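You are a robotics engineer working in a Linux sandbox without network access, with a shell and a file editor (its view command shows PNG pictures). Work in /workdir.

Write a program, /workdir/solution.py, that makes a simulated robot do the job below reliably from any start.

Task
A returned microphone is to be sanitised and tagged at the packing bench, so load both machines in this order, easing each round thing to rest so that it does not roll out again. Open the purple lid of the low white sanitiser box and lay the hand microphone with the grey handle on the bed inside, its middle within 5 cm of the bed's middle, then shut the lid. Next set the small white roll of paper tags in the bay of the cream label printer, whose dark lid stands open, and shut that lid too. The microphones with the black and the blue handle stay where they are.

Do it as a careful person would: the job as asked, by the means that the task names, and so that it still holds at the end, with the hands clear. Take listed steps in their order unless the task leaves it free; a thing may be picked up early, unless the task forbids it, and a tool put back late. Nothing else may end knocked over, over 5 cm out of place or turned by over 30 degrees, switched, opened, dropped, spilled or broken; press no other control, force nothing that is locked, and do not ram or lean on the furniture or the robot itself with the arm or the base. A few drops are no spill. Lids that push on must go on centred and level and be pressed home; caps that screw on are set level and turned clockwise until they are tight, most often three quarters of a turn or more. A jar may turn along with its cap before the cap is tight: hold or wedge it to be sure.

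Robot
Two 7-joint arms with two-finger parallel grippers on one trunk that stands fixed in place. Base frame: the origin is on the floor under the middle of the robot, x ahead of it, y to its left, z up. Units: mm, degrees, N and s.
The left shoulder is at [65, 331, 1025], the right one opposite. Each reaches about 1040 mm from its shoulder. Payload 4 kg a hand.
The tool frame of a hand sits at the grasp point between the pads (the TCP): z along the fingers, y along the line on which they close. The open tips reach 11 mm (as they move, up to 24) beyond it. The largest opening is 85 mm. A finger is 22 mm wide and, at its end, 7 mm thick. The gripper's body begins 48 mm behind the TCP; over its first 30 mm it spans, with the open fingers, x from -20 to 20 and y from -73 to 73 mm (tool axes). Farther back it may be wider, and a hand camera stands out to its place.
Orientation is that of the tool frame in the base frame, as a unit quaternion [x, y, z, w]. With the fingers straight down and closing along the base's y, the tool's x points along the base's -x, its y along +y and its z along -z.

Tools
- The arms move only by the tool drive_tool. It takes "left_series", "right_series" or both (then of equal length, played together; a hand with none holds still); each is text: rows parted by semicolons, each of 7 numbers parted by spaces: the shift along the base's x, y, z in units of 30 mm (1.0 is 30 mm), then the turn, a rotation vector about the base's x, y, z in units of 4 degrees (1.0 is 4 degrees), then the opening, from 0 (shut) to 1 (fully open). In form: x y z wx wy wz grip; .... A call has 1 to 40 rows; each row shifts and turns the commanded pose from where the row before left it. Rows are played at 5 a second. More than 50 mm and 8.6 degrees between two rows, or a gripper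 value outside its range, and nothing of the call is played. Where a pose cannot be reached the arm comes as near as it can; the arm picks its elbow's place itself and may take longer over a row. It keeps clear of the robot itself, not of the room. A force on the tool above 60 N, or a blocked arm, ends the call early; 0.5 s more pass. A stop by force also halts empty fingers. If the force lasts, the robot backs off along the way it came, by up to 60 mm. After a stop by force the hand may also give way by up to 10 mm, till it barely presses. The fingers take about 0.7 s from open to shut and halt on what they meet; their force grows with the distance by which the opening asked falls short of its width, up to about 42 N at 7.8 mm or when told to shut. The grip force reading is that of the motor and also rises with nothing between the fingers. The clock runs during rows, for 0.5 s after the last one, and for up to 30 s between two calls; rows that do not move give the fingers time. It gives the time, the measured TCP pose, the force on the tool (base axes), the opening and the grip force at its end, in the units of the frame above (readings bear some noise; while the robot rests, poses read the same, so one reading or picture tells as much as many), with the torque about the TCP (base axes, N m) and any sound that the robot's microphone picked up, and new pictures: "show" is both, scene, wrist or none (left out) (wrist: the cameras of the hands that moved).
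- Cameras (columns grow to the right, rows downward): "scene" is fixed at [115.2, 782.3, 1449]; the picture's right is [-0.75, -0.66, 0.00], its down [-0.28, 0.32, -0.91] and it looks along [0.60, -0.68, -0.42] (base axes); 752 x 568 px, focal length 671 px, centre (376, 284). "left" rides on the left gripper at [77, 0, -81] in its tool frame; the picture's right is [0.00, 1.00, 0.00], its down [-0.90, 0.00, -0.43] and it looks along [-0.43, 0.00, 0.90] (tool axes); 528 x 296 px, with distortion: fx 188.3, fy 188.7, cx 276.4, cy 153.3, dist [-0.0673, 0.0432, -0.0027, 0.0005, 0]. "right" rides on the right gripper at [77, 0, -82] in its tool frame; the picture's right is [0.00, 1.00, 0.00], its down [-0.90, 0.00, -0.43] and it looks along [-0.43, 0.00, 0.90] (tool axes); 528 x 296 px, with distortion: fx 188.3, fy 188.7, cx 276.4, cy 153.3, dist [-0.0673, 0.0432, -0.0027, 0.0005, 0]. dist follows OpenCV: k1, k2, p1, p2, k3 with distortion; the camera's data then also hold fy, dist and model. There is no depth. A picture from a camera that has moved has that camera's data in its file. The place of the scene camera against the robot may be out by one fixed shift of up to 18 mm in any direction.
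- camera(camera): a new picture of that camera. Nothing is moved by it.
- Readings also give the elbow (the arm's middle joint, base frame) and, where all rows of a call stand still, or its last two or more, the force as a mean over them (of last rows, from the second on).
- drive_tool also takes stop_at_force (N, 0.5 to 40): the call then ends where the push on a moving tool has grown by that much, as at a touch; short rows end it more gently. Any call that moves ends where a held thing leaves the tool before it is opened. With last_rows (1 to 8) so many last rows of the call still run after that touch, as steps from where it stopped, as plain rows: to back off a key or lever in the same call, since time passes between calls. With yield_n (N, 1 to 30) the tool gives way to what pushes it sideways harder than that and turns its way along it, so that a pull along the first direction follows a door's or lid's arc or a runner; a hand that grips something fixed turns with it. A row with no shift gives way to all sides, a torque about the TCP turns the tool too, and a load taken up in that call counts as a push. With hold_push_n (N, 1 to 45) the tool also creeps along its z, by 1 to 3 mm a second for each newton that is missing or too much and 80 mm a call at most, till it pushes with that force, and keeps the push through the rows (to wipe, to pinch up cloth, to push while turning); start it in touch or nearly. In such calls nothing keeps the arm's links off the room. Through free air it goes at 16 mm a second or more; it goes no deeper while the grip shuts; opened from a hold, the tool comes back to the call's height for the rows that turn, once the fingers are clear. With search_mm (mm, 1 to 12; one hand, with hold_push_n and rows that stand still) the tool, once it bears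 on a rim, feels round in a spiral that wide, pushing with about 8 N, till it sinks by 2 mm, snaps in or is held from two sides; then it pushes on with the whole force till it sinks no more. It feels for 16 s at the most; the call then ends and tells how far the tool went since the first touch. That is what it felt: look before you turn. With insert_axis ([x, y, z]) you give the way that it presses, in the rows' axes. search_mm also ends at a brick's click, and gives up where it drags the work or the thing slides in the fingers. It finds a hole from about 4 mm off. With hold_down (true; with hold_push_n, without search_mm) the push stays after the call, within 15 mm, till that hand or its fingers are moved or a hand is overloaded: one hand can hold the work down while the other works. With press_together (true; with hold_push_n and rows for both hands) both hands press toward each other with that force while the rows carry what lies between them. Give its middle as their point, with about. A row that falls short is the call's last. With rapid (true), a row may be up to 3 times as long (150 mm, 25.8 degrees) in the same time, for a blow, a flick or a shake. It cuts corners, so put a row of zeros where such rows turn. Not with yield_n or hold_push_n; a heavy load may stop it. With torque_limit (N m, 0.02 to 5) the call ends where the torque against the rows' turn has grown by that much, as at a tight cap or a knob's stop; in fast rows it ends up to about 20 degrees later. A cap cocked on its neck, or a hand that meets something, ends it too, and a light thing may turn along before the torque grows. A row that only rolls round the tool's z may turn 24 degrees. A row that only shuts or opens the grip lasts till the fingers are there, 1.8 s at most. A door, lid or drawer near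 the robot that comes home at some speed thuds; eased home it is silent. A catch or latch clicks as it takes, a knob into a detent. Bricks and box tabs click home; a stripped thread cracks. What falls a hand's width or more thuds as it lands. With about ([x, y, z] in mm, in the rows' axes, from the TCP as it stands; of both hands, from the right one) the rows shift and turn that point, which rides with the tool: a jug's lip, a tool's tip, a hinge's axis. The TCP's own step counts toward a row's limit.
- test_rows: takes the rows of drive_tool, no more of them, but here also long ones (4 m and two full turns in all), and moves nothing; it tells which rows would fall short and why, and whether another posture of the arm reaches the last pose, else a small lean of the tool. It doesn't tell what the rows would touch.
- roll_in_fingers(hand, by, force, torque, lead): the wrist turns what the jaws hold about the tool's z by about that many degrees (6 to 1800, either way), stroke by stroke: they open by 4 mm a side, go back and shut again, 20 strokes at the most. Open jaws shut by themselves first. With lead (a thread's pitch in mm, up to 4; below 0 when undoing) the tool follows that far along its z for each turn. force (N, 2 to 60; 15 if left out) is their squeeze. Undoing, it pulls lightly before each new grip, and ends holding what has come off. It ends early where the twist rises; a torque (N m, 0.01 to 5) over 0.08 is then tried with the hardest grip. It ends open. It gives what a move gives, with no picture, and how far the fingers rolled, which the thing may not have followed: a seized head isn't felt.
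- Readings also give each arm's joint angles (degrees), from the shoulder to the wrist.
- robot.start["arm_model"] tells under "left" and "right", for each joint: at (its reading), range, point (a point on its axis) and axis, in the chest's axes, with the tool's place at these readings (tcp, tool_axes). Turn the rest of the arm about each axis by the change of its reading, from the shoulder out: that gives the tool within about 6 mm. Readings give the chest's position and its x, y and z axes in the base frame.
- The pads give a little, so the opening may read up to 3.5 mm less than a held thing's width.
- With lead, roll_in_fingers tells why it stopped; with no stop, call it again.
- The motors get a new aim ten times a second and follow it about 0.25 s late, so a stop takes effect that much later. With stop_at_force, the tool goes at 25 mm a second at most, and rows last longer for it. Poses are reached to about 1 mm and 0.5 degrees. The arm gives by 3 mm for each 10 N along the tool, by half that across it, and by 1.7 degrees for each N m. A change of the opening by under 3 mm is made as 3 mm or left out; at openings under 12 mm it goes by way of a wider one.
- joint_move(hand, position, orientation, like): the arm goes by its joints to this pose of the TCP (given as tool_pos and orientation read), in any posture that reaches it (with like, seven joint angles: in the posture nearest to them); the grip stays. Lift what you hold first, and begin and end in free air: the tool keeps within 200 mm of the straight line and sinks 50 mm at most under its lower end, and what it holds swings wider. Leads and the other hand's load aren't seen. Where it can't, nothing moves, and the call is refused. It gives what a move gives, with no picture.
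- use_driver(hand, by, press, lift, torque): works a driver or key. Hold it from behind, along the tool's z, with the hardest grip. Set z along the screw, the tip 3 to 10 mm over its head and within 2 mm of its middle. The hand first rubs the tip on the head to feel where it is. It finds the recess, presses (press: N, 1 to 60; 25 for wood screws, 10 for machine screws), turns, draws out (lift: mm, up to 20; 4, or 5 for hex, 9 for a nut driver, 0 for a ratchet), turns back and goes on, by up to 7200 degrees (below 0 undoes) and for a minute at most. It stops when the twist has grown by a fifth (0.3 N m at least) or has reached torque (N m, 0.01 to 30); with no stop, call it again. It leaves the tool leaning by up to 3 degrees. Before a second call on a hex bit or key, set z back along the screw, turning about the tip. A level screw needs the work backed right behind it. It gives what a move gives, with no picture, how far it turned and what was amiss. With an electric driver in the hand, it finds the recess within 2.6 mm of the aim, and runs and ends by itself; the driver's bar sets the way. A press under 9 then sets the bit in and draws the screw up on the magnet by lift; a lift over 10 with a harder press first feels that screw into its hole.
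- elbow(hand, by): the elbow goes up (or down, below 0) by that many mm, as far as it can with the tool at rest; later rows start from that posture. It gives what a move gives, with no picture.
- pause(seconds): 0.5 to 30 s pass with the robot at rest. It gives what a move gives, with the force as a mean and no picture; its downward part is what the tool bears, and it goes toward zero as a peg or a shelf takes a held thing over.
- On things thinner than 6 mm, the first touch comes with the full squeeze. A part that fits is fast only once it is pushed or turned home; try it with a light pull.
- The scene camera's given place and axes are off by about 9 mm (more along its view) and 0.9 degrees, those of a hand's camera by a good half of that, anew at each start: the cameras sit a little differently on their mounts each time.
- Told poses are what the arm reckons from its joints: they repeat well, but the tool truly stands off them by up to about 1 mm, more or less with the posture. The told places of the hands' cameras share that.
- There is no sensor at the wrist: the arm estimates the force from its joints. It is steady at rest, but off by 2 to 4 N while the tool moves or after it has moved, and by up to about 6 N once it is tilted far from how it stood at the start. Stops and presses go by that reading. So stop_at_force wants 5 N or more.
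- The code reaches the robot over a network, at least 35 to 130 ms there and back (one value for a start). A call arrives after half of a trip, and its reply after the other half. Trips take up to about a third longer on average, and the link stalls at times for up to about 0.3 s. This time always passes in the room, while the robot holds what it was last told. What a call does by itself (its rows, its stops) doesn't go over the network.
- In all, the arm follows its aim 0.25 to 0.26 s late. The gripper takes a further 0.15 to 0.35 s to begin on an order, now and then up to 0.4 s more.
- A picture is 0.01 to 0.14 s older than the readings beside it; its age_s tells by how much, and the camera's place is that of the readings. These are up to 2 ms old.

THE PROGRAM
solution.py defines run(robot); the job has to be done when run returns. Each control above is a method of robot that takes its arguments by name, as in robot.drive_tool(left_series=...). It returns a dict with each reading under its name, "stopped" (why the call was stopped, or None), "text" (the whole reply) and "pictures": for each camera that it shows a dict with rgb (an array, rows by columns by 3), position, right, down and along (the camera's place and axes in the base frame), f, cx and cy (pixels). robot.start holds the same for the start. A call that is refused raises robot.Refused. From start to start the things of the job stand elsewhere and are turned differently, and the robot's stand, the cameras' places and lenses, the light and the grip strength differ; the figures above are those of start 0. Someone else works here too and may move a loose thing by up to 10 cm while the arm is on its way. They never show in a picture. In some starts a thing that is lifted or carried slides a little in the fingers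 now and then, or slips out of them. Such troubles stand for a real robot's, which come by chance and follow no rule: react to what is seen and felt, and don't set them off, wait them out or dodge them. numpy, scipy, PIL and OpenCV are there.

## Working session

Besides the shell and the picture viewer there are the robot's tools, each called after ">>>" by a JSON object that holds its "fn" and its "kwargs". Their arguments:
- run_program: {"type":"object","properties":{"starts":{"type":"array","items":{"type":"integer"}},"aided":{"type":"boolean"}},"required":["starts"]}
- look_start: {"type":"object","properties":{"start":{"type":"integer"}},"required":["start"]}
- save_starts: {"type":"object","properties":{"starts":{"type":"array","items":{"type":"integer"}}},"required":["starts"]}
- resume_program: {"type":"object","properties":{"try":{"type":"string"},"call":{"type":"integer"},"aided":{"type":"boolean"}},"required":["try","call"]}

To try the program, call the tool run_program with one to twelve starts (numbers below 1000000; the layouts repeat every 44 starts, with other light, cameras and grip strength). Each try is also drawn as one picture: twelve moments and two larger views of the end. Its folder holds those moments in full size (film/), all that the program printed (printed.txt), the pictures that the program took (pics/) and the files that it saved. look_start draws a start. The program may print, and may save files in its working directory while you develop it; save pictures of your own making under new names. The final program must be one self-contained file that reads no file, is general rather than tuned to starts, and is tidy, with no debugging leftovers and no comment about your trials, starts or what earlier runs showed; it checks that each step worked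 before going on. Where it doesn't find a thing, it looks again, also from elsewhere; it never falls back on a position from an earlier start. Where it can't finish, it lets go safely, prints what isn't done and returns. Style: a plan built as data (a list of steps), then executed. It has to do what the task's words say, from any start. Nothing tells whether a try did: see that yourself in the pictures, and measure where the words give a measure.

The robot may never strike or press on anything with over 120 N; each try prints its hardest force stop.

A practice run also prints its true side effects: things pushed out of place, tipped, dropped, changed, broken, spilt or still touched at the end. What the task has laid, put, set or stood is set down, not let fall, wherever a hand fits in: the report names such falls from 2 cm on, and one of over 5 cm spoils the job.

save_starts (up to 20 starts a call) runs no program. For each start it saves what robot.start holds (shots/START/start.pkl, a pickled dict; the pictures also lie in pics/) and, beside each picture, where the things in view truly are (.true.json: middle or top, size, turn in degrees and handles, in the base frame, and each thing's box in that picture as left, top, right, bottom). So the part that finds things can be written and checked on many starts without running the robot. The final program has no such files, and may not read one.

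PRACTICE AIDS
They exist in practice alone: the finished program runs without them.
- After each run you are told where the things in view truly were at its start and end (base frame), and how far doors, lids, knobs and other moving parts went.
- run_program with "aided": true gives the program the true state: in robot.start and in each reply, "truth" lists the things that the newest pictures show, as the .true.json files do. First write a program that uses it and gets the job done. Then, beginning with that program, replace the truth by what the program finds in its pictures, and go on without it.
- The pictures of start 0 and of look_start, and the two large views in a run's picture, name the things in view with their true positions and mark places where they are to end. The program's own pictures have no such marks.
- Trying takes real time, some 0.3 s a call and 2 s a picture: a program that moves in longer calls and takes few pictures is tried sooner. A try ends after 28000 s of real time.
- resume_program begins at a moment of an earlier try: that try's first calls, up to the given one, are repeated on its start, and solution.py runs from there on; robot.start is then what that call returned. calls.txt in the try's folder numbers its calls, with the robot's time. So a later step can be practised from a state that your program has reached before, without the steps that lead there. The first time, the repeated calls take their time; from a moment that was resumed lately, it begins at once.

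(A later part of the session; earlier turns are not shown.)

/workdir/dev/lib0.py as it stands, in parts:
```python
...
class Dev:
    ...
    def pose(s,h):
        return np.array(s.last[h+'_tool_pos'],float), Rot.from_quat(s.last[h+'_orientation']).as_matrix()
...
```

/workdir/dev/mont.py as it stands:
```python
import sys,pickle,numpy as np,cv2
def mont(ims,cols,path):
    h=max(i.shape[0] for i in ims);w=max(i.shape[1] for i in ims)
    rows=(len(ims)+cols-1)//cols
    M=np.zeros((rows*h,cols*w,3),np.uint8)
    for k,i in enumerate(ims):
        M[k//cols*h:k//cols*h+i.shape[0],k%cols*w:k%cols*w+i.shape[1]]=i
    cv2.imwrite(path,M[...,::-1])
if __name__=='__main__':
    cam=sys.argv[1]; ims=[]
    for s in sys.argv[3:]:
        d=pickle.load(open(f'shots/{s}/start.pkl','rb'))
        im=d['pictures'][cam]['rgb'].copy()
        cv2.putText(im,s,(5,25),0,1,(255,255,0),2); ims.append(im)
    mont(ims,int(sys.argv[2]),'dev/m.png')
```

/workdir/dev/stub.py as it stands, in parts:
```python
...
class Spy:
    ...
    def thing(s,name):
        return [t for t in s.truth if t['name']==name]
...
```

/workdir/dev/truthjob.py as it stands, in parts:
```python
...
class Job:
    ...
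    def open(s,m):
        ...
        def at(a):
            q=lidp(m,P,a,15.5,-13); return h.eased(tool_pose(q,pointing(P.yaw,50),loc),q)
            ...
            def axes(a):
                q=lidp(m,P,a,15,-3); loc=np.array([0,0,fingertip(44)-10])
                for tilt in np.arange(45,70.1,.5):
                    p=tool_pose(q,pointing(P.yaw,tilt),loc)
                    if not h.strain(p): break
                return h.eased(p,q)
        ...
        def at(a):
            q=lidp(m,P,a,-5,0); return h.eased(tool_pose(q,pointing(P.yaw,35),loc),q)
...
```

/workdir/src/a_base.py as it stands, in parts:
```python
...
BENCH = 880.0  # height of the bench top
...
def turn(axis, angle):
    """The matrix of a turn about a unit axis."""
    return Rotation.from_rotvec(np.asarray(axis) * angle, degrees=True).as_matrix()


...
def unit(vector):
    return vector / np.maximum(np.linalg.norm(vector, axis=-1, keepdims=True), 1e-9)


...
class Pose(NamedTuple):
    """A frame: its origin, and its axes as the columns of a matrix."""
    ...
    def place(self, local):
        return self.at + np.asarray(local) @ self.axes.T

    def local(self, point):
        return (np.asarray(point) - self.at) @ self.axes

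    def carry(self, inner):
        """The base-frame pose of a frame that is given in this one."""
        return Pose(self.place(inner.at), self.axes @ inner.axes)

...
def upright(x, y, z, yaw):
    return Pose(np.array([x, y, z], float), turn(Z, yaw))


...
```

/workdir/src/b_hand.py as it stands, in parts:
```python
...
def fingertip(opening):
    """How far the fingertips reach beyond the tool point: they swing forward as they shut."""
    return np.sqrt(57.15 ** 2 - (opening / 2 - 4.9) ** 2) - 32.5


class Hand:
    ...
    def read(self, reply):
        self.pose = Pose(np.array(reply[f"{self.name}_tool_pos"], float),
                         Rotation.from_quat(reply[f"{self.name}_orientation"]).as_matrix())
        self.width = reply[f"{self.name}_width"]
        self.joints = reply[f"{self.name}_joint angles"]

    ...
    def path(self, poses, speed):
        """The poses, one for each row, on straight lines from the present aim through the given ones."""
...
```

```bash
cd /workdir; f(){ grep -vE "pic |lid \[" runs/009_start$1/log.txt | sed -e 's/ j .* el [-0-9]* [-0-9]* [-0-9]*//' | cut -c1-120 | awk -v a="^#$2 " -v b="^#$3 " '$0~a{p=1} p{print} $0~b{exit}'; echo; }; f 77 86 102; f 79 19 30; f 48 64 90;  f 61 66 90; f 49 21 44 
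```

```text
#86 t155 r d p 547.1 -90.7 1104.7 F 0 0 -0 w 85.2 0  
     roll [([875.0, -128.0, 962.0], 9)]
plan 7.6325868759441 (38, 0, -15, 0.0, 0.0)
#88 t158 r d p 825.0 -126.4 1032.8 F -0 1 1 w 85.2 0  
     roll [([875.0, -128.0, 962.0], 9)]
#90 t162 r d p 868.6 -127.6 976.9 F 0 1 0 w 85.2 0  
touch False
     roll [([875.0, -128.0, 962.0], 9)]
#92 t163 r d p 868.8 -128.1 976.6 F 1 1 0 w 61.6 26  
#93 t164 r d p 868.5 -127.2 995.0 F 0 0 -1 w 61.6 27  
     roll [([875.0, -127.0, 980.0], 9)]
#95 t165 r d p 893.2 -129.8 994.2 F 0 1 0 w 61.6 27  
     roll [([899.0, -130.0, 980.0], 9)]
#97 t167 r d p 893.7 -130.2 982.6 F 1 2 0 w 61.6 26  
#98 t169 r d p 894.0 -130.3 975.9 F 1 1 1 w 61.6 27 stopped in row 8 (right hand): the force on the tool changed by as m
touch True [ 0.4 -0.3  3.7]
     roll [([900.0, -130.0, 961.0], 8)]
#100 t170 r d p 893.3 -129.8 975.9 F 1 2 1 w 73.6 0  
#101 t172 r d p 861.9 -129.4 1013.9 F 0 -1 1 w 73.6 0  
     roll [([898.0, -129.0, 957.0], 0)]
#103 t174 r d p 747.4 -130.4 1084.9 F 0 -1 1 w 85.2 0  
#105 t176 r d p 955.2 -130.3 1074.3 F -0 1 1 w 62.4 0  
#107 t179 r d p 996.1 -130.4 1054.9 F -0 -0 2 w 62.4 0  
touch False
#108 t181 r d p 996.4 -130.7 1055.2 F 0 -2 2 w 43.9 16  
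#109 t184 r d p 899.4 -129.8 1065.8 F 0 -0 -0 w 34.8 0 stopped in row 12 (right hand): the held thing left the tool; the
TROUBLE the right hand stopped in row 12 (right hand): the held thing left the tool; the commanded pose is now the measu
#110 t186 r d p 899.4 -129.7 1066.2 F 1 0 0 w 61.6 0  
#111 t187 r d p 864.4 -129.8 1101.8 F 1 -0 1 w 61.6 0  
#112 t189 r d p 747.3 -129.9 1085.3 F -0 0 1 w 85.2 0  
#114 t192 r d p 916.4 -131.4 1069.9 F 0 1 2 w 0.0 22  
#116 t195 r d p 856.1 -131.1 1024.4 F 1 0 1 w 0.0 22  
touch False
#118 t198 r d p 848.2 -130.7 1010.5 F 2 1 6 w 0.0 17  {'heard': 'thud'}
#120 t200 r d p 817.9 -130.5 1044.7 F 1 0 0 w 0.0 21  
#121 t201 r d p 747.6 -130.9 1085.0 F 1 1 1 w 76.0 0  
#123 t204 r d p 419.7 -249.2 1199.6 F 0 -1 1 w 85.2 0  

#19 t55 l d p 576.4 411.1 1125.3 F 1 1 1 w 85.0 0  
     mic [([568.0, 282.0, 902.0], 3.0, 1)]
plan 6.25163088908871 (0, 1, 0, 0, 28, np.float64(11.0), 84, 0, 0)
#21 t57 l d p 582.0 283.0 989.0 F 1 -1 0 w 60.5 0  
     mic [([591.0, 283.0, 902.0], 3.0, 1)]
plan 6.25163088908871 (0, 1, 0, 0, 28, np.float64(11.0), 84, 0, 0)
#23 t58 l d p 605.0 285.1 988.4 F 1 -0 0 w 60.5 0  
     mic [([627.0, 286.0, 902.0], 3.0, 1)]
plan 6.25163088908871 (0, 1, 0, 0, 28, np.float64(11.0), 84, 0, 0)
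#25 t59 l d p 640.8 287.0 988.4 F -1 0 0 w 60.5 0  
     mic [([627.0, 286.0, 902.0], 3.0, 1)]
#27 t61 l d p 640.7 287.1 988.7 F -1 0 1 w 50.3 0  
#28 t64 l d p 641.3 287.1 913.0 F -0 0 1 w 50.3 0  
touch False
     mic [([627.0, 286.0, 902.0], 3.0, 1)]
#30 t66 l d p 641.1 287.1 913.8 F -0 -0 1 w 31.2 43  

#64 t124 r d p 285.9 -487.5 1103.3 F 1 2 2 w 84.7 0  
     roll [([260.0, -532.0, 895.0], 0)]
plan 6.24187401069352 (20, 0, 75, 0.0, 0.0)
#66 t126 r d p 235.6 -548.0 974.7 F -1 3 2 w 84.7 0  
     roll [([260.0, -532.0, 895.0], 0)]
#68 t130 r d p 257.6 -532.6 910.8 F -2 2 2 w 84.7 0  
touch False
     roll [([272.0, -626.0, 895.0], 0)]
#70 t131 r d p 257.6 -532.6 910.9 F -2 2 2 w 50.0 0  
TROUBLE missed
#72 t133 r d p 239.2 -542.9 967.8 F -2 2 0 w 84.7 0  
#73 t136 r d p 288.1 -485.7 1105.2 F -0 1 1 w 84.7 0  
     roll [([272.0, -626.0, 895.0], 0)]
plan 4.6186005298149855 (20, 0, 30, 0.0, 0.0)
#75 t138 r d p 247.8 -614.3 977.5 F -0 2 1 w 84.7 0  
     roll [([272.0, -626.0, 895.0], 0)]
#77 t141 r d p 269.7 -624.0 911.2 F -0 3 3 w 84.7 0  
touch False
     roll [([272.0, -626.0, 895.0], 0)]
#79 t143 r d p 269.8 -624.1 911.5 F -1 2 4 w 61.4 45  
#80 t146 r d p 268.8 -623.9 995.7 F 1 2 -0 w 61.4 45  
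     roll [([272.0, -625.0, 979.0], 0)]
#82 t149 r d p 506.3 -760.4 995.6 F 0 2 1 w 61.4 45  
     roll [([508.0, -763.0, 979.0], 0)]
#84 t151 r d p 505.8 -761.0 983.8 F 0 3 2 w 61.4 45  
#85 t153 r d p 506.1 -761.3 973.7 F 2 3 3 w 61.4 45 stopped in row 8 (right hand): the force on the tool changed by as m
touch True [-0.5  0.3  1.7]
     roll [([508.0, -764.0, 957.0], 0)]
#87 t155 r d p 506.1 -761.3 973.7 F 2 3 3 w 73.6 0  
#88 t156 r d p 493.9 -749.5 1020.1 F 1 2 1 w 73.6 0  
     roll [([508.0, -764.0, 957.0], 0)]
#90 t159 r d p 400.4 -655.8 1085.0 F 2 3 2 w 85.1 0  

#66 t126 r d p 300.3 -447.7 975.0 F 0 0 2 w 85.3 0  
     roll [([288.0, -469.0, 895.0], 0)]
#68 t130 r d p 287.9 -468.4 909.6 F 0 1 0 w 85.3 0  
touch False
     roll [([288.0, -469.0, 895.0], 0)]
#70 t131 r d p 287.9 -468.5 909.6 F 0 0 1 w 61.9 31  
#71 t133 r d p 289.3 -466.4 962.3 F -1 -1 -1 w 50.3 0 stopped in row 6 (right hand): the held thing left the tool; the c
TROUBLE the right hand stopped in row 6 (right hand): the held thing left the tool; the commanded pose is now the measur
#73 t134 r d p 299.8 -449.7 1018.5 F -0 0 0 w 85.3 0  
#74 t137 r d p 287.9 -485.3 1104.1 F -0 1 1 w 85.3 0  
     roll [([289.0, -466.0, 895.0], 0)]
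plan 6.27171987307541 (20, 0, -90, 0.0, 0.0)
#76 t140 r d p 302.8 -442.4 975.5 F 0 0 2 w 85.3 0  
     roll [([289.0, -466.0, 895.0], 0)]
#78 t143 r d p 290.5 -462.4 909.8 F 0 -0 2 w 85.3 0  
touch False
     roll [([289.0, -466.0, 895.0], 0)]
#80 t145 r d p 290.7 -462.7 910.1 F 0 -0 2 w 61.5 31  
#81 t147 r d p 290.4 -463.2 994.2 F -1 -0 -0 w 61.5 31  
     roll [([289.0, -466.0, 973.0], 0)]
#83 t152 r d p 506.9 -761.1 994.0 F -0 1 1 w 61.5 31  
     roll [([510.0, -764.0, 972.0], 0)]
#85 t153 r d p 507.1 -761.3 982.5 F 0 2 2 w 61.5 31  
#86 t154 r d p 507.7 -760.9 978.9 F 0 1 3 w 61.5 31 stopped in row 5 (right hand): the force on the tool changed by as m
touch True [0.1 0.7 6.9]
     roll [([510.0, -764.0, 957.0], 0)]
#88 t155 r d p 507.7 -760.9 978.9 F 0 2 2 w 73.4 0  
#89 t157 r d p 494.6 -748.4 1025.2 F 1 2 0 w 73.4 0  
     roll [([510.0, -764.0, 957.0], 0)]
#91 t159 r d p 402.1 -656.1 1085.0 F 1 2 2 w 85.3 0  
#93 t162 r d p 556.7 -811.1 1090.4 F -0 1 2 w 62.6 0  
#95 t165 r d p 579.5 -834.0 1057.8 F 0 1 2 w 62.6 0  
touch False
#96 t166 r d p 579.6 -833.3 1059.6 F 3 1 4 w 43.9 18  
#97 t169 r d p 508.5 -762.3 1065.5 F 1 3 4 w 43.9 18  
#98 t170 r d p 508.8 -763.4 1064.6 F 1 2 1 w 62.6 0  
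#99 t171 r d p 483.4 -737.8 1099.6 F 1 1 1 w 62.6 0  
#100 t173 r d p 401.9 -655.9 1084.7 F 1 2 1 w 85.3 0  
#102 t176 r d p 528.8 -783.4 1070.8 F -1 1 2 w 0.0 24  
#104 t180 r d p 478.6 -732.7 1023.2 F -1 1 2 w 0.0 24  
touch False
#106 t183 r d p 474.5 -728.2 1010.9 F -0 0 2 w 0.0 21 stopped in row 12 (right hand): the force on the tool changed by a
#108 t185 r d p 453.8 -707.6 1051.3 F 0 1 0 w 0.0 24  
#109 t186 r d p 401.2 -656.7 1085.3 F 0 2 2 w 85.3 0  
#111 t190 r d p 419.6 -249.0 1201.4 F 0 1 2 w 85.3 0  

#21 t57 l d p 237.2 674.7 984.9 F -1 1 0 w 60.1 0  
     mic [([227.0, 686.0, 902.0], -44.0, 1)]
#23 t58 l d p 238.2 673.9 985.2 F -0 0 0 w 49.7 0  
#24 t62 l d p 238.2 674.2 910.3 F -1 1 0 w 49.7 0  
touch False
     mic [([227.0, 686.0, 902.0], -44.0, 1)]
#26 t64 l d p 238.2 674.2 910.3 F -1 2 1 w 31.2 26  
#27 t66 l d p 238.2 674.0 978.7 F -2 -1 -1 w 0.0 16 stopped in row 7 (left hand): the held thing left the tool; the comm
TROUBLE the left hand stopped in row 7 (left hand): the held thing left the tool; the commanded pose is now the measured
#29 t67 l d p 237.4 673.9 1039.4 F -2 0 0 w 82.0 0  
#30 t70 l d p 153.7 662.7 1125.3 F 0 -1 -3 w 85.2 0  
     mic [([231.0, 689.0, 902.0], -45.0, 1)]
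plan 5.684341886080802e-16 (1, 1, 0, 0, 10, 15, 76, 0, 0)
#32 t74 l d p 242.4 678.6 984.9 F 0 1 -1 w 60.5 0  
     mic [([231.0, 689.0, 902.0], -45.0, 1)]
#34 t75 l d p 242.1 678.6 984.8 F -1 1 -0 w 50.4 0  
#35 t79 l d p 242.0 678.2 910.0 F -1 1 -1 w 50.4 0  
touch False
     mic [([231.0, 689.0, 902.0], -45.0, 1)]
#37 t80 l d p 242.0 678.2 910.1 F -1 1 -1 w 31.2 26  
#38 t82 l d p 241.8 678.1 978.5 F -1 -1 -4 w 31.2 26  
     mic [([231.0, 689.0, 971.0], -45.0, 1)]
#40 t86 l d p 380.4 859.1 977.6 F -0 0 -4 w 31.2 26  
     mic [([370.0, 871.0, 970.0], -45.0, 10)]
#42 t87 l d p 379.5 859.9 957.6 F 0 0 -3 w 31.2 25  
#43 t89 l d p 379.8 859.5 951.2 F 1 -2 -3 w 31.2 26 stopped in row 7 (left hand): the force on the tool changed by as mu
touch True [-0.   0.4  0.7]
     mic [([370.0, 872.0, 943.0], -45.0, 10)]
#45 t90 l d p 379.8 859.5 951.3 F 1 -2 -1 w 40.4 0  
#46 t92 l d p 373.5 852.5 999.8 F 0 -1 -1 w 40.4 0  
     mic [([372.0, 874.0, 942.0], -45.0, 1)]
#48 t95 l d p 267.6 774.6 1064.5 F 2 -0 -3 w 84.8 0  
     mic [([372.0, 874.0, 942.0], -45.0, 1)]
#50 t98 l d p 434.6 943.0 1088.9 F -0 -2 -3 w 62.0 0  
     mic [([372.0, 874.0, 942.0], -45.0, 1)]
#52 t100 l d p 457.1 964.4 1057.5 F 1 -1 -3 w 62.0 0  
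touch False
#53 t102 l d p 456.4 965.2 1058.3 F 1 1 -2 w 43.9 18  
#54 t104 l d p 374.7 883.5 1074.1 F -3 1 0 w 43.9 18  
#55 t107 l d p 374.2 883.0 1073.9 F 0 -1 -2 w 61.6 0  
#56 t108 l d p 350.7 858.6 1108.3 F 2 -0 -4 w 61.6 0  
#57 t110 l d p 267.9 775.4 1064.3 F 1 -2 -3 w 85.2 0  
     mic [([372.0, 874.0, 942.0], -45.0, 1)]
#59 t113 l d p 404.3 911.8 1079.2 F 2 -1 -3 w 0.0 20  
     mic [([372.0, 874.0, 942.0], -45.0, 1)]
#61 t118 l d p 332.3 839.7 1024.9 F 2 -0 -2 w 0.0 20  
touch False
     mic [([372.0, 874.0, 942.0], -45.0, 1)]
#63 t122 l d p 325.9 833.3 1010.2 F 1 -1 -1 w 0.0 16 stopped in row 14 (left hand): the force on the tool changed by as 
     mic [([372.0, 874.0, 942.0], -45.0, 1)]
#65 t123 l d p 306.0 813.0 1051.1 F 1 -1 -3 w 0.0 21  
#66 t125 l d p 267.6 777.0 1065.0 F 1 -1 -3 w 85.2 0  
     mic [([372.0, 874.0, 942.0], -45.0, 1)]
#68 t129 l d p 422.0 250.3 1199.6 F 0 -4 -3 w 85.2 0  
#69 t132 l d p 657.0 401.3 1085.1 F 1 -3 -3 w 85.2 0  
#71 t135 l d p 687.4 414.1 1083.0 F 2 1 -1 w 85.2 0  
#73 t140 l d p 674.7 461.9 1085.6 F -0 -0 -1 w 85.2 0  
#75 t143 l d p 487.9 288.5 1105.2 F 0 0 -3 w 85.2 0  
     roll [([430.0, 346.0, 895.0], 0)]
plan 4.074747068069001 (20, 0, 45, 0.0, 0.0)
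#77 t145 l d p 411.2 325.4 975.2 F 0 -1 -2 w 85.2 0  
     roll [([430.0, 346.0, 895.0], 0)]
#79 t148 l d p 427.8 342.5 909.0 F 1 -1 -2 w 85.2 0  
touch False
     roll [([430.0, 346.0, 895.0], 0)]
#81 t150 l d p 427.7 342.6 909.4 F 0 -0 -2 w 62.0 26  
#82 t153 l d p 427.6 342.5 994.7 F 0 -1 -4 w 62.0 26  
     roll [([431.0, 345.0, 980.0], 0)]
#84 t157 l d p 762.0 505.7 994.1 F -0 -1 -2 w 62.0 26  
     roll [([765.0, 509.0, 980.0], 0)]
#86 t158 l d p 762.4 506.1 982.1 F 1 -1 -2 w 62.0 25  
#87 t161 l d p 762.0 506.0 971.4 F -0 -1 -2 w 62.0 26 stopped in row 8 (left hand): the force on the tool changed by as 
touch True [ 0.4 -0.6 -0.6]
     roll [([765.0, 509.0, 957.0], 0)]
#89 t162 l d p 762.1 506.0 971.3 F 0 -1 -2 w 74.8 0  
#90 t164 l d p 750.0 494.1 1018.2 F 1 -0 -2 w 74.8 0  
     roll [([765.0, 509.0, 957.0], 0)]
#92 t166 l d p 656.4 400.6 1084.7 F 1 -1 -3 w 85.2 0  
#94 t168 l d p 811.4 556.6 1089.7 F 1 -2 -2 w 62.4 0  
#96 t171 l d p 834.0 579.4 1058.7 F 1 -1 -3 w 62.4 0  
touch False
#97 t172 l d p 834.0 579.4 1058.2 F 0 -1 -3 w 43.9 18  
#98 t175 l d p 763.4 508.7 1065.0 F 2 -1 -2 w 43.9 18  
#99 t176 l d p 763.5 508.5 1064.7 F 2 -2 -4 w 62.4 0  
#100 t178 l d p 738.3 483.4 1100.6 F 1 -2 -3 w 62.4 0  
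#101 t179 l d p 656.4 401.8 1083.9 F 1 -1 -3 w 85.2 0  
#103 t182 l d p 784.4 529.3 1071.7 F 2 -0 -2 w 0.0 19  
#105 t186 l d p 733.5 478.8 1023.7 F 0 -0 -3 w 0.0 19  
touch False
#107 t190 l d p 728.1 473.0 1010.3 F 4 1 3 w 0.0 16  {'heard': 'thud'}
#109 t191 l d p 706.3 450.9 1044.6 F 1 0 -4 w 0.0 20  
#110 t192 l d p 655.8 401.4 1085.8 F 1 -2 -3 w 85.2 0  
#112 t195 l d p 420.5 250.1 1200.1 F 1 -3 -4 w 85.2 0  
```

```bash
cd /workdir; cat > src/c_picture.py <<'E'


# ------------------------------------------------------------------ pictures

class Picture:
    """A hand camera's picture, freed of the lens's distortion."""

    def __init__(self, shot, tool, opening):
        self.lens = np.array([[shot["f"], 0, shot["cx"]], [0, shot["fy"], shot["cy"]], [0, 0, 1]])
        self.told = Pose(np.array(shot["position"], float),
                         np.array([shot["right"], shot["down"], shot["along"]], float).T)
        self.eye, self.tool = self.told, tool
        rgb = np.asarray(shot["rgb"], np.float32)
        maps = cv2.initUndistortRectifyMap(self.lens, np.array(shot["dist"], float), None, self.lens,
                                           rgb.shape[1::-1], cv2.CV_32FC1)
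        self.rgb = cv2.remap(rgb, *maps, cv2.INTER_CUBIC, borderMode=cv2.BORDER_REPLICATE).clip(0, 255)
        self.rgb = cv2.GaussianBlur(self.rgb, (0, 0), 0.6) + 12
        hidden = 1 - cv2.remap(np.ones(rgb.shape[:2], np.uint8), *maps, cv2.INTER_NEAREST)
        for outline in self.fingers(opening):
            cv2.fillConvexPoly(hidden, cv2.convexHull(outline.round().astype(np.int32)), 1)
        self.rgb[hidden > 0] = np.nan

    def fingers(self, opening):
        """The pixels of the corners of the blocks that the two fingers fill."""
        half, tip = opening / 2, fingertip(opening)
        sections = [(12.5, half - 1.5, half + 10, tip + 2), (14, half - 1.5, half + 17, tip - 30),
                    (20, half - 1.5, half + 36, tip - 36), (22, 0, 75, -60)]
        for side, block in product((1, -1), zip(sections, sections[1:])):
            corners = [[x, side * y, z] for wide, *ys, z in block for x in (-wide, wide) for y in ys]
            yield self.pixels(self.tool.place(corners))

    def correct(self, mount):
        """Allow for the way the camera truly sits: a shift and a turn in its own axes."""
        self.eye = self.told.carry(Pose(mount[:3], turn(mount[3:], 1)))
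        return self

    def pixels(self, points):
        seen = self.eye.local(points) @ self.lens.T
        return seen[..., :2] / np.maximum(seen[..., 2:], 1.0)

    def colours(self, pixels):
        """The colours at these pixels; NaN outside the picture and behind the fingers."""
        grid = np.asarray(pixels, np.float32).reshape(len(pixels), -1, 2)
        found = cv2.remap(self.rgb, grid, None, cv2.INTER_LINEAR, borderValue=(np.nan,) * 3)
        return found.reshape(*pixels.shape[:-1], 3)
E
cat > dev/v.py <<'E'
import sys,pickle,glob,time,os
sys.path.insert(0,'/workdir/dev')
from mont import mont
for f in sorted(glob.glob('/workdir/src/[a-e]_*.py')): exec(compile(open(f).read(),f,'exec'))
np.set_printoptions(precision=1,suppress=True,linewidth=160)
RUNS=sorted(glob.glob('/workdir/runs/009*'))+['/workdir/runs/008_start3','/workdir/runs/008_start6']
_c={}
def shots(r):
    if not r.startswith('/'): r=sorted(glob.glob('/workdir/runs/*start'+r))[-1]
    if r not in _c: _c[r]=pickle.load(open(r+'/shots.pkl','rb'))
    return _c[r]
def pic(d):
    p=Picture(d,Pose(d['tcp'],Rotation.from_quat(d['quat']).as_matrix()),d['width']); p.d=d; return p
def img(p,sc=2,raw=False):
    im=np.nan_to_num(p.rgb-12,nan=0).clip(0,255).astype(np.uint8)
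    im[np.isnan(p.rgb[...,0])]=(0,60,60)
    return cv2.resize(im,None,fx=sc,fy=sc,interpolation=cv2.INTER_CUBIC)
def dots(im,px,sc=2,col=(0,255,0),r=1):
    for u,v in px:
        if np.isfinite(u+v) and abs(u)+abs(v)<1e4: cv2.circle(im,(int((u+.5)*sc*8-4),int((v+.5)*sc*8-4)),r*8,col,-1,cv2.LINE_AA,3)
def true_machine(S,name,i=None):
    order=S if i is None else [S[k] for k in sorted(range(len(S)),key=lambda k:abs(k-i))]
    for d in order:
        for t in d['truth'] or []:
            if t['name']==name: return upright(*t['pivot'][:2],BENCH,np.degrees(np.arctan2(-t['axis'][0],t['axis'][1]))),t['now']
SL,PL='microphone sanitiser lid','label printer lid'
E
cat > dev/t1.py <<'E'
exec(open('dev/v.py').read())
ims=[]
for r,tags in (('45',['m lidview','x mic around','x mic over bed','m over']),('61',['l lidview','x roll around','x roll over bay','m over']),('49',['m lidview','x mic around','x roll over bay','l over'])):
    S=shots(r)
    for t in tags:
        d=[d for d in S if d['tag']==t][0]; p=pic(d)
        maps=cv2.initUndistortRectifyMap(p.lens,np.array(d['dist']),None,p.lens,(528,296),cv2.CV_32FC1)
        im=cv2.remap(d['rgb'],*maps,cv2.INTER_CUBIC); im=(255*(im/255.)**.7).astype(np.uint8)
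        m=np.isnan(p.rgb[...,0]).astype(np.uint8); im[m-cv2.erode(m,np.ones((3,3)))>0]=(0,255,0); ims.append(im); print(d['rgb'].shape,round(d['f']),np.round(d['dist'],3))
mont(ims,3,'dev/m.png')
E
python3 dev/t1.py
```

```text
(296, 528, 3) 188 [-0.1  0.  -0.   0.   0. ]
(296, 528, 3) 188 [-0.1  0.  -0.   0.   0. ]
(296, 528, 3) 188 [-0.1  0.  -0.   0.   0. ]
(296, 528, 3) 188 [-0.1  0.  -0.   0.   0. ]
(296, 528, 3) 188 [-0.1  0.  -0.   0.   0. ]
(296, 528, 3) 188 [-0.1  0.  -0.   0.   0. ]
(296, 528, 3) 188 [-0.1  0.  -0.   0.   0. ]
(296, 528, 3) 188 [-0.1  0.  -0.   0.   0. ]
(296, 528, 3) 188 [-0.1  0.  -0.   0.   0. ]
(296, 528, 3) 188 [-0.1  0.  -0.   0.   0. ]
(296, 528, 3) 188 [-0.1  0.  -0.   0.   0. ]
(296, 528, 3) 188 [-0.1  0.  -0.   0.   0. ]
```

View /workdir/dev/m.png

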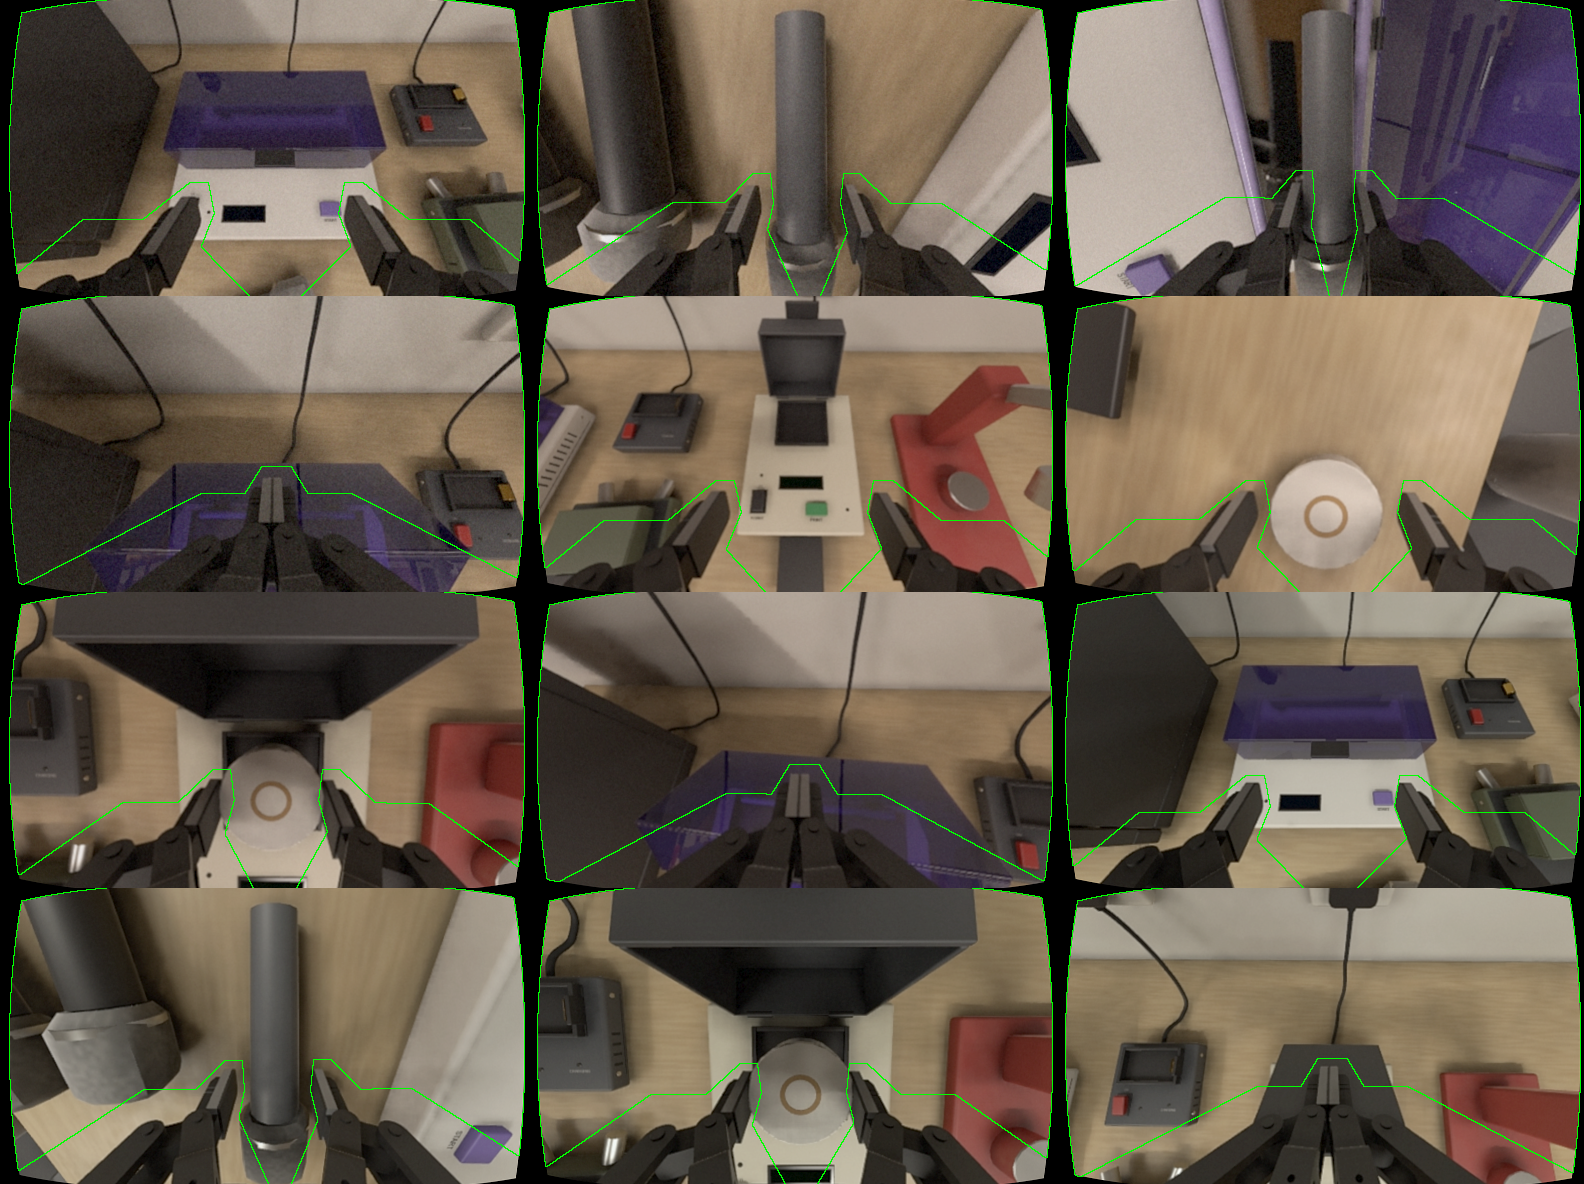

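```bash
cd /workdir; python3 - <<'E'
s=open('src/c_picture.py').read()
s=s.replace("""        sections = [(12.5, half - 1.5, half + 10, tip + 2), (14, half - 1.5, half + 17, tip - 30),
                    (20, half - 1.5, half + 36, tip - 36), (22, 0, 75, -60)]
""","""        sections = [(12, half - 1, half + 8, tip + 1), (13, half - 1, half + 13, tip - 34),
                    (15, half - 1, half + 32, tip - 44), (20, half / 2, 62, -60)]
""")
open('src/c_picture.py','w').write(s)
E
cat > src/d_fit.py <<'E'


# ------------------------------------------------- finding shapes in pictures

class Part(NamedTuple):
    """A convex piece of a thing.  In a list of parts, later ones hide earlier ones."""
    corners: np.ndarray
    step: np.ndarray  # how red, green and blue change from the part to what is around it

    def posed(self, pose):
        return Part(pose.place(self.corners), self.step)


def block(xs, ys, zs, step):
    return Part(np.array(list(product(xs, ys, zs)), float), unit(np.array(step, float)))


def turned(profile, step):
    """A round part about the z axis, from pairs of height and radius."""
    angles = np.radians(np.arange(0, 360, 15))
    corners = [[r * np.cos(a), r * np.sin(a), z] for z, r in profile for a in angles]
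    return Part(np.array(corners), unit(np.array(step, float)))


class Outline:
    """Points spread along the visible outlines of parts, as a projection shows them."""

    def __init__(self, parts, project, spacing):
        flats = [project(part.corners).astype(np.float32) for part in parts]
        hulls = [cv2.convexHull(flat, returnPoints=False)[:, 0] for flat in flats]
        rows, first = [], 0
        for index, (flat, hull) in enumerate(zip(flats, hulls)):
            sides = flat[np.roll(hull, -1)] - flat[hull]
            lengths = np.linalg.norm(sides, axis=1)
            ends = np.cumsum(lengths)
            count = int(np.clip(ends[-1] / spacing, 12, 60))
            for way in (np.arange(count) + 0.5) * ends[-1] / count:
                k = np.searchsorted(ends, way)
                share = 1 - (ends[k] - way) / lengths[k]
                point = (flat[hull[k]] + share * sides[k]).tolist()
                if all(cv2.pointPolygonTest(over[rim], point, True) < -spacing / 3
                       for over, rim in zip(flats[index + 1:], hulls[index + 1:])):
                    rows.append((index, first + hull[k], first + hull[(k + 1) % len(hull)], share,
                                 sides[k] @ [[0, -1], [1, 0]] / lengths[k]))
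            first += len(flat)
        self.part, self.start, self.end, self.share, self.outward = map(np.array, zip(*rows))
        self.step = np.array([part.step for part in parts])[self.part]

    def points(self, parts):
        corners = np.vstack([part.corners for part in parts])
        return corners[self.start] + self.share[:, None] * (corners[self.end] - corners[self.start])

    def edges(self, picture, parts, reach):
        """For each point: its pixel, how far outward the best edge lies, and that edge's strength."""
        pixels = picture.pixels(self.points(parts))
        offsets = np.arange(-reach - 1.5, reach + 1.6, 0.5)
        line = pixels[:, None] + offsets[:, None] * self.outward[:, None]
        aside = self.outward[:, None, ::-1] * [1, -1]
        colours = sum(picture.colours(line + k * aside) for k in (-1, 0, 1))
        colours /= colours[:, len(offsets) // 2 - 4:len(offsets) // 2 + 5].mean(axis=1, keepdims=True)
        slope = np.einsum("nkc,nc->nk", colours[:, 4:] - colours[:, :-4], self.step)
        before, here, after, offsets = slope[:, :-2], slope[:, 1:-1], slope[:, 2:], offsets[3:-3]
        peaks = np.where((here > before) & (here >= after) & (here > 0), here, 0)
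        best = np.argmax(np.sqrt(peaks) * np.exp(-(offsets / reach) ** 2 / 1.5), axis=1)
        before, here, after, peak = (a[np.arange(len(best)), best] for a in (before, here, after, peaks))
        fine = np.where(peak > 0, (after - before) / np.maximum(2 * here - before - after, 1e-6) / 4, 0)
        return pixels, offsets[best] + fine, np.where(np.isnan(colours[:, len(offsets) // 2, 0]), np.nan, peak)


def scan(picture, parts, places, blur, count=6):
    """The best few places (rows of x, y, z, yaw) for an upright thing whose outline is known to within blur."""
    outline = Outline(parts, lambda p: p[:, :2] * (1 + p[:, 2:] / 2000), 2.5 * blur)
    across = np.pad(outline.outward, ((0, 0), (0, 1))) * blur
    pairs = outline.points(parts)[:, None] + np.stack([-across, across], axis=1)
    scores = []
    for some in np.array_split(places, len(places) // 4000 + 1):
        axes = Rotation.from_euler("z", some[:, 3:], degrees=True).as_matrix()
        points = some[:, None, :3] + pairs.reshape(-1, 3) @ axes.transpose(0, 2, 1)
        colours = np.log(picture.colours(picture.pixels(points)))
        steps = np.einsum("pnc,nc->pn", colours[:, 1::2] - colours[:, ::2], outline.step)
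        scores.append(np.nan_to_num(np.tanh(steps / 0.25)).mean(axis=1))
    scores, found = np.concatenate(scores), []
    for _ in range(count):
        found.append((scores.max(), places[np.argmax(scores)]))
        scores[(np.abs(places - found[-1][1]) < [4 * blur, 4 * blur, 15, 90]).all(axis=1)] = -1
    return found


def fit(shape, values, spread, pictures, reaches=(8, 5, 3, 2)):
    """Adjust the values till the outline of shape(values) lies on the pictures' edges.

    spread says how far each value may be off.  Gives the values and, for each part,
    the share of its outline that an edge bears out.
    """
    guess, values = np.array(values, float), np.array(values, float)
    for reach in reaches:
        parts, matches = shape(values), []
        for picture in pictures:
            outline = Outline(parts, picture.pixels, 4)
            pixels, offsets, strength = outline.edges(picture, parts, reach)
            strength = np.nan_to_num(strength)
            matches.append((picture, outline, pixels + offsets[:, None] * outline.outward,
                            strength / (strength + 0.08)))

        def misses(trial):
            moved = shape(trial)
            gaps = np.concatenate([weight * ((picture.pixels(outline.points(moved)) - edges) * outline.outward).sum(1)
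                                   for picture, outline, edges, weight in matches])
            soft = np.sign(gaps) * np.sqrt(np.log1p((gaps * 4 / reach) ** 2))
            return np.append(soft, (trial - guess) / spread)

        values = least_squares(misses, values, method="lm", x_scale=spread, max_nfev=8 * (len(values) + 1)).x
    return values


def support(parts, picture):
    """For each part, the share of its visible outline that lies on an edge (0 if little of it shows)."""
    outline = Outline(parts, picture.pixels, 4)
    _, offsets, strength = outline.edges(picture, parts, 2)
    good, seen = (np.abs(offsets) < 1.2) & (strength > 0.05), ~np.isnan(strength)
    return np.bincount(outline.part, good, len(parts)) / np.maximum(np.bincount(outline.part, seen, len(parts)), 8)
E
cat > dev/geo0.py <<'E'
DARK,WHITE,PURPLE,GREEN=(1,1,1),(0,-.4,-1),(.7,1,0),(1,.3,.7)
G={'S':dict(body=[-210,10,-140,140,38,40],display=[-188,-167,11,67,40,41],key=[-185,-165,-81,-59,40,46],rocker=[-188,-162,102,118,40,48],lid=[-120,0,-124,124,0,60],tab=[-140,-120,-22,22,54,60]),
   'P':dict(body=[-210,10,-80,80,58,60],display=[-156,-136,-30,30,60,61],key=[-188,-172,-32,-8,60,66],rocker=[-183,-157,47,63,60,68],tray=[-90,-10,-40,40,60,68],lid=[-100,0,-55,55,0,41],tab=[-120,-100,-22,22,35,41])}
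ST={'S':dict(body=WHITE,display=DARK,key=PURPLE,rocker=DARK,lid=PURPLE,tab=DARK),'P':dict(body=WHITE,display=DARK,key=GREEN,rocker=DARK,tray=DARK,lid=DARK,tab=DARK)}
HG={'S':44,'P':64}
def mparts(k,P,a,g=None):
    g=g or G[k]; L=P.carry(Pose(HG[k]*Z,turn(Y,a)))
    return [block(v[0:2],v[2:4],v[4:6],ST[k][n]).posed(L if n in('lid','tab') else P) for n,v in g.items()]
def overlay(p,parts,sc=2,crop=None):
    im=img(p,sc); o=Outline(parts,p.pixels,4); px,off,st=o.edges(p,parts,2); good=(abs(off)<1.2)&(st>.05)
    dots(im,px[good],sc,(0,255,0)); dots(im,px[~good],sc,(255,0,0)); return im
E
cat > dev/t2.py <<'E'
exec(open('dev/v.py').read()); exec(open('dev/geo0.py').read())
ims=[]
for r,k in (('45','S'),('61','P')):
    S=shots(r); i0=[i for i,d in enumerate(S) if d['tag']==('m' if k=='S' else 'l')+' lidview'][0]
    P,a=true_machine(S,SL if k=='S' else PL,i0); ps=[pic(d) for d in S[i0:i0+3]]
    def shape(v):
        for p in ps: p.correct(v[4:])
        return mparts(k,upright(v[0],v[1],BENCH,v[2]),v[3])
    t=time.time(); v0=[*P.at[:2],P.yaw,a,0,0,0,0,0,0]
    v=fit(shape,v0,np.array([10,10,3,3,3,3,3,.3,.3,.3]),ps); print(time.time()-t,np.round(v-v0,2).tolist())
    parts=shape(v)
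    for p in ps: ims.append(overlay(p,parts,2)[:,140:940]); print(support(parts,p).round(2).tolist())
mont([ims[i] for i in(0,3,1,4,2,5)],2,'dev/m.png')
E
python3 dev/t2.py
```

```text
0.1789395809173584 [-1.76, -0.44, 0.19, 0.52, 2.63, -2.19, 5.53, -0.01, 0.26, 0.22]
[1.0, 0.17, 0.54, 0.0, 1.0, 0.86]
[1.0, 0.1, 0.24, 0.61, 1.0, 0.97]
[0.97, 0.17, 0.24, 0.56, 1.0, 0.91]
0.23169946670532227 [1.24, -0.51, 0.61, 0.21, 3.88, -1.34, 1.04, 0.2, -0.17, -1.07]
[0.62, 1.0, 0.62, 0.76, 0.9, 1.0, 0.92]
[0.92, 1.0, 0.47, 0.47, 1.0, 0.87, 0.93]
[0.92, 1.0, 0.47, 0.44, 0.98, 1.0, 0.74]
```

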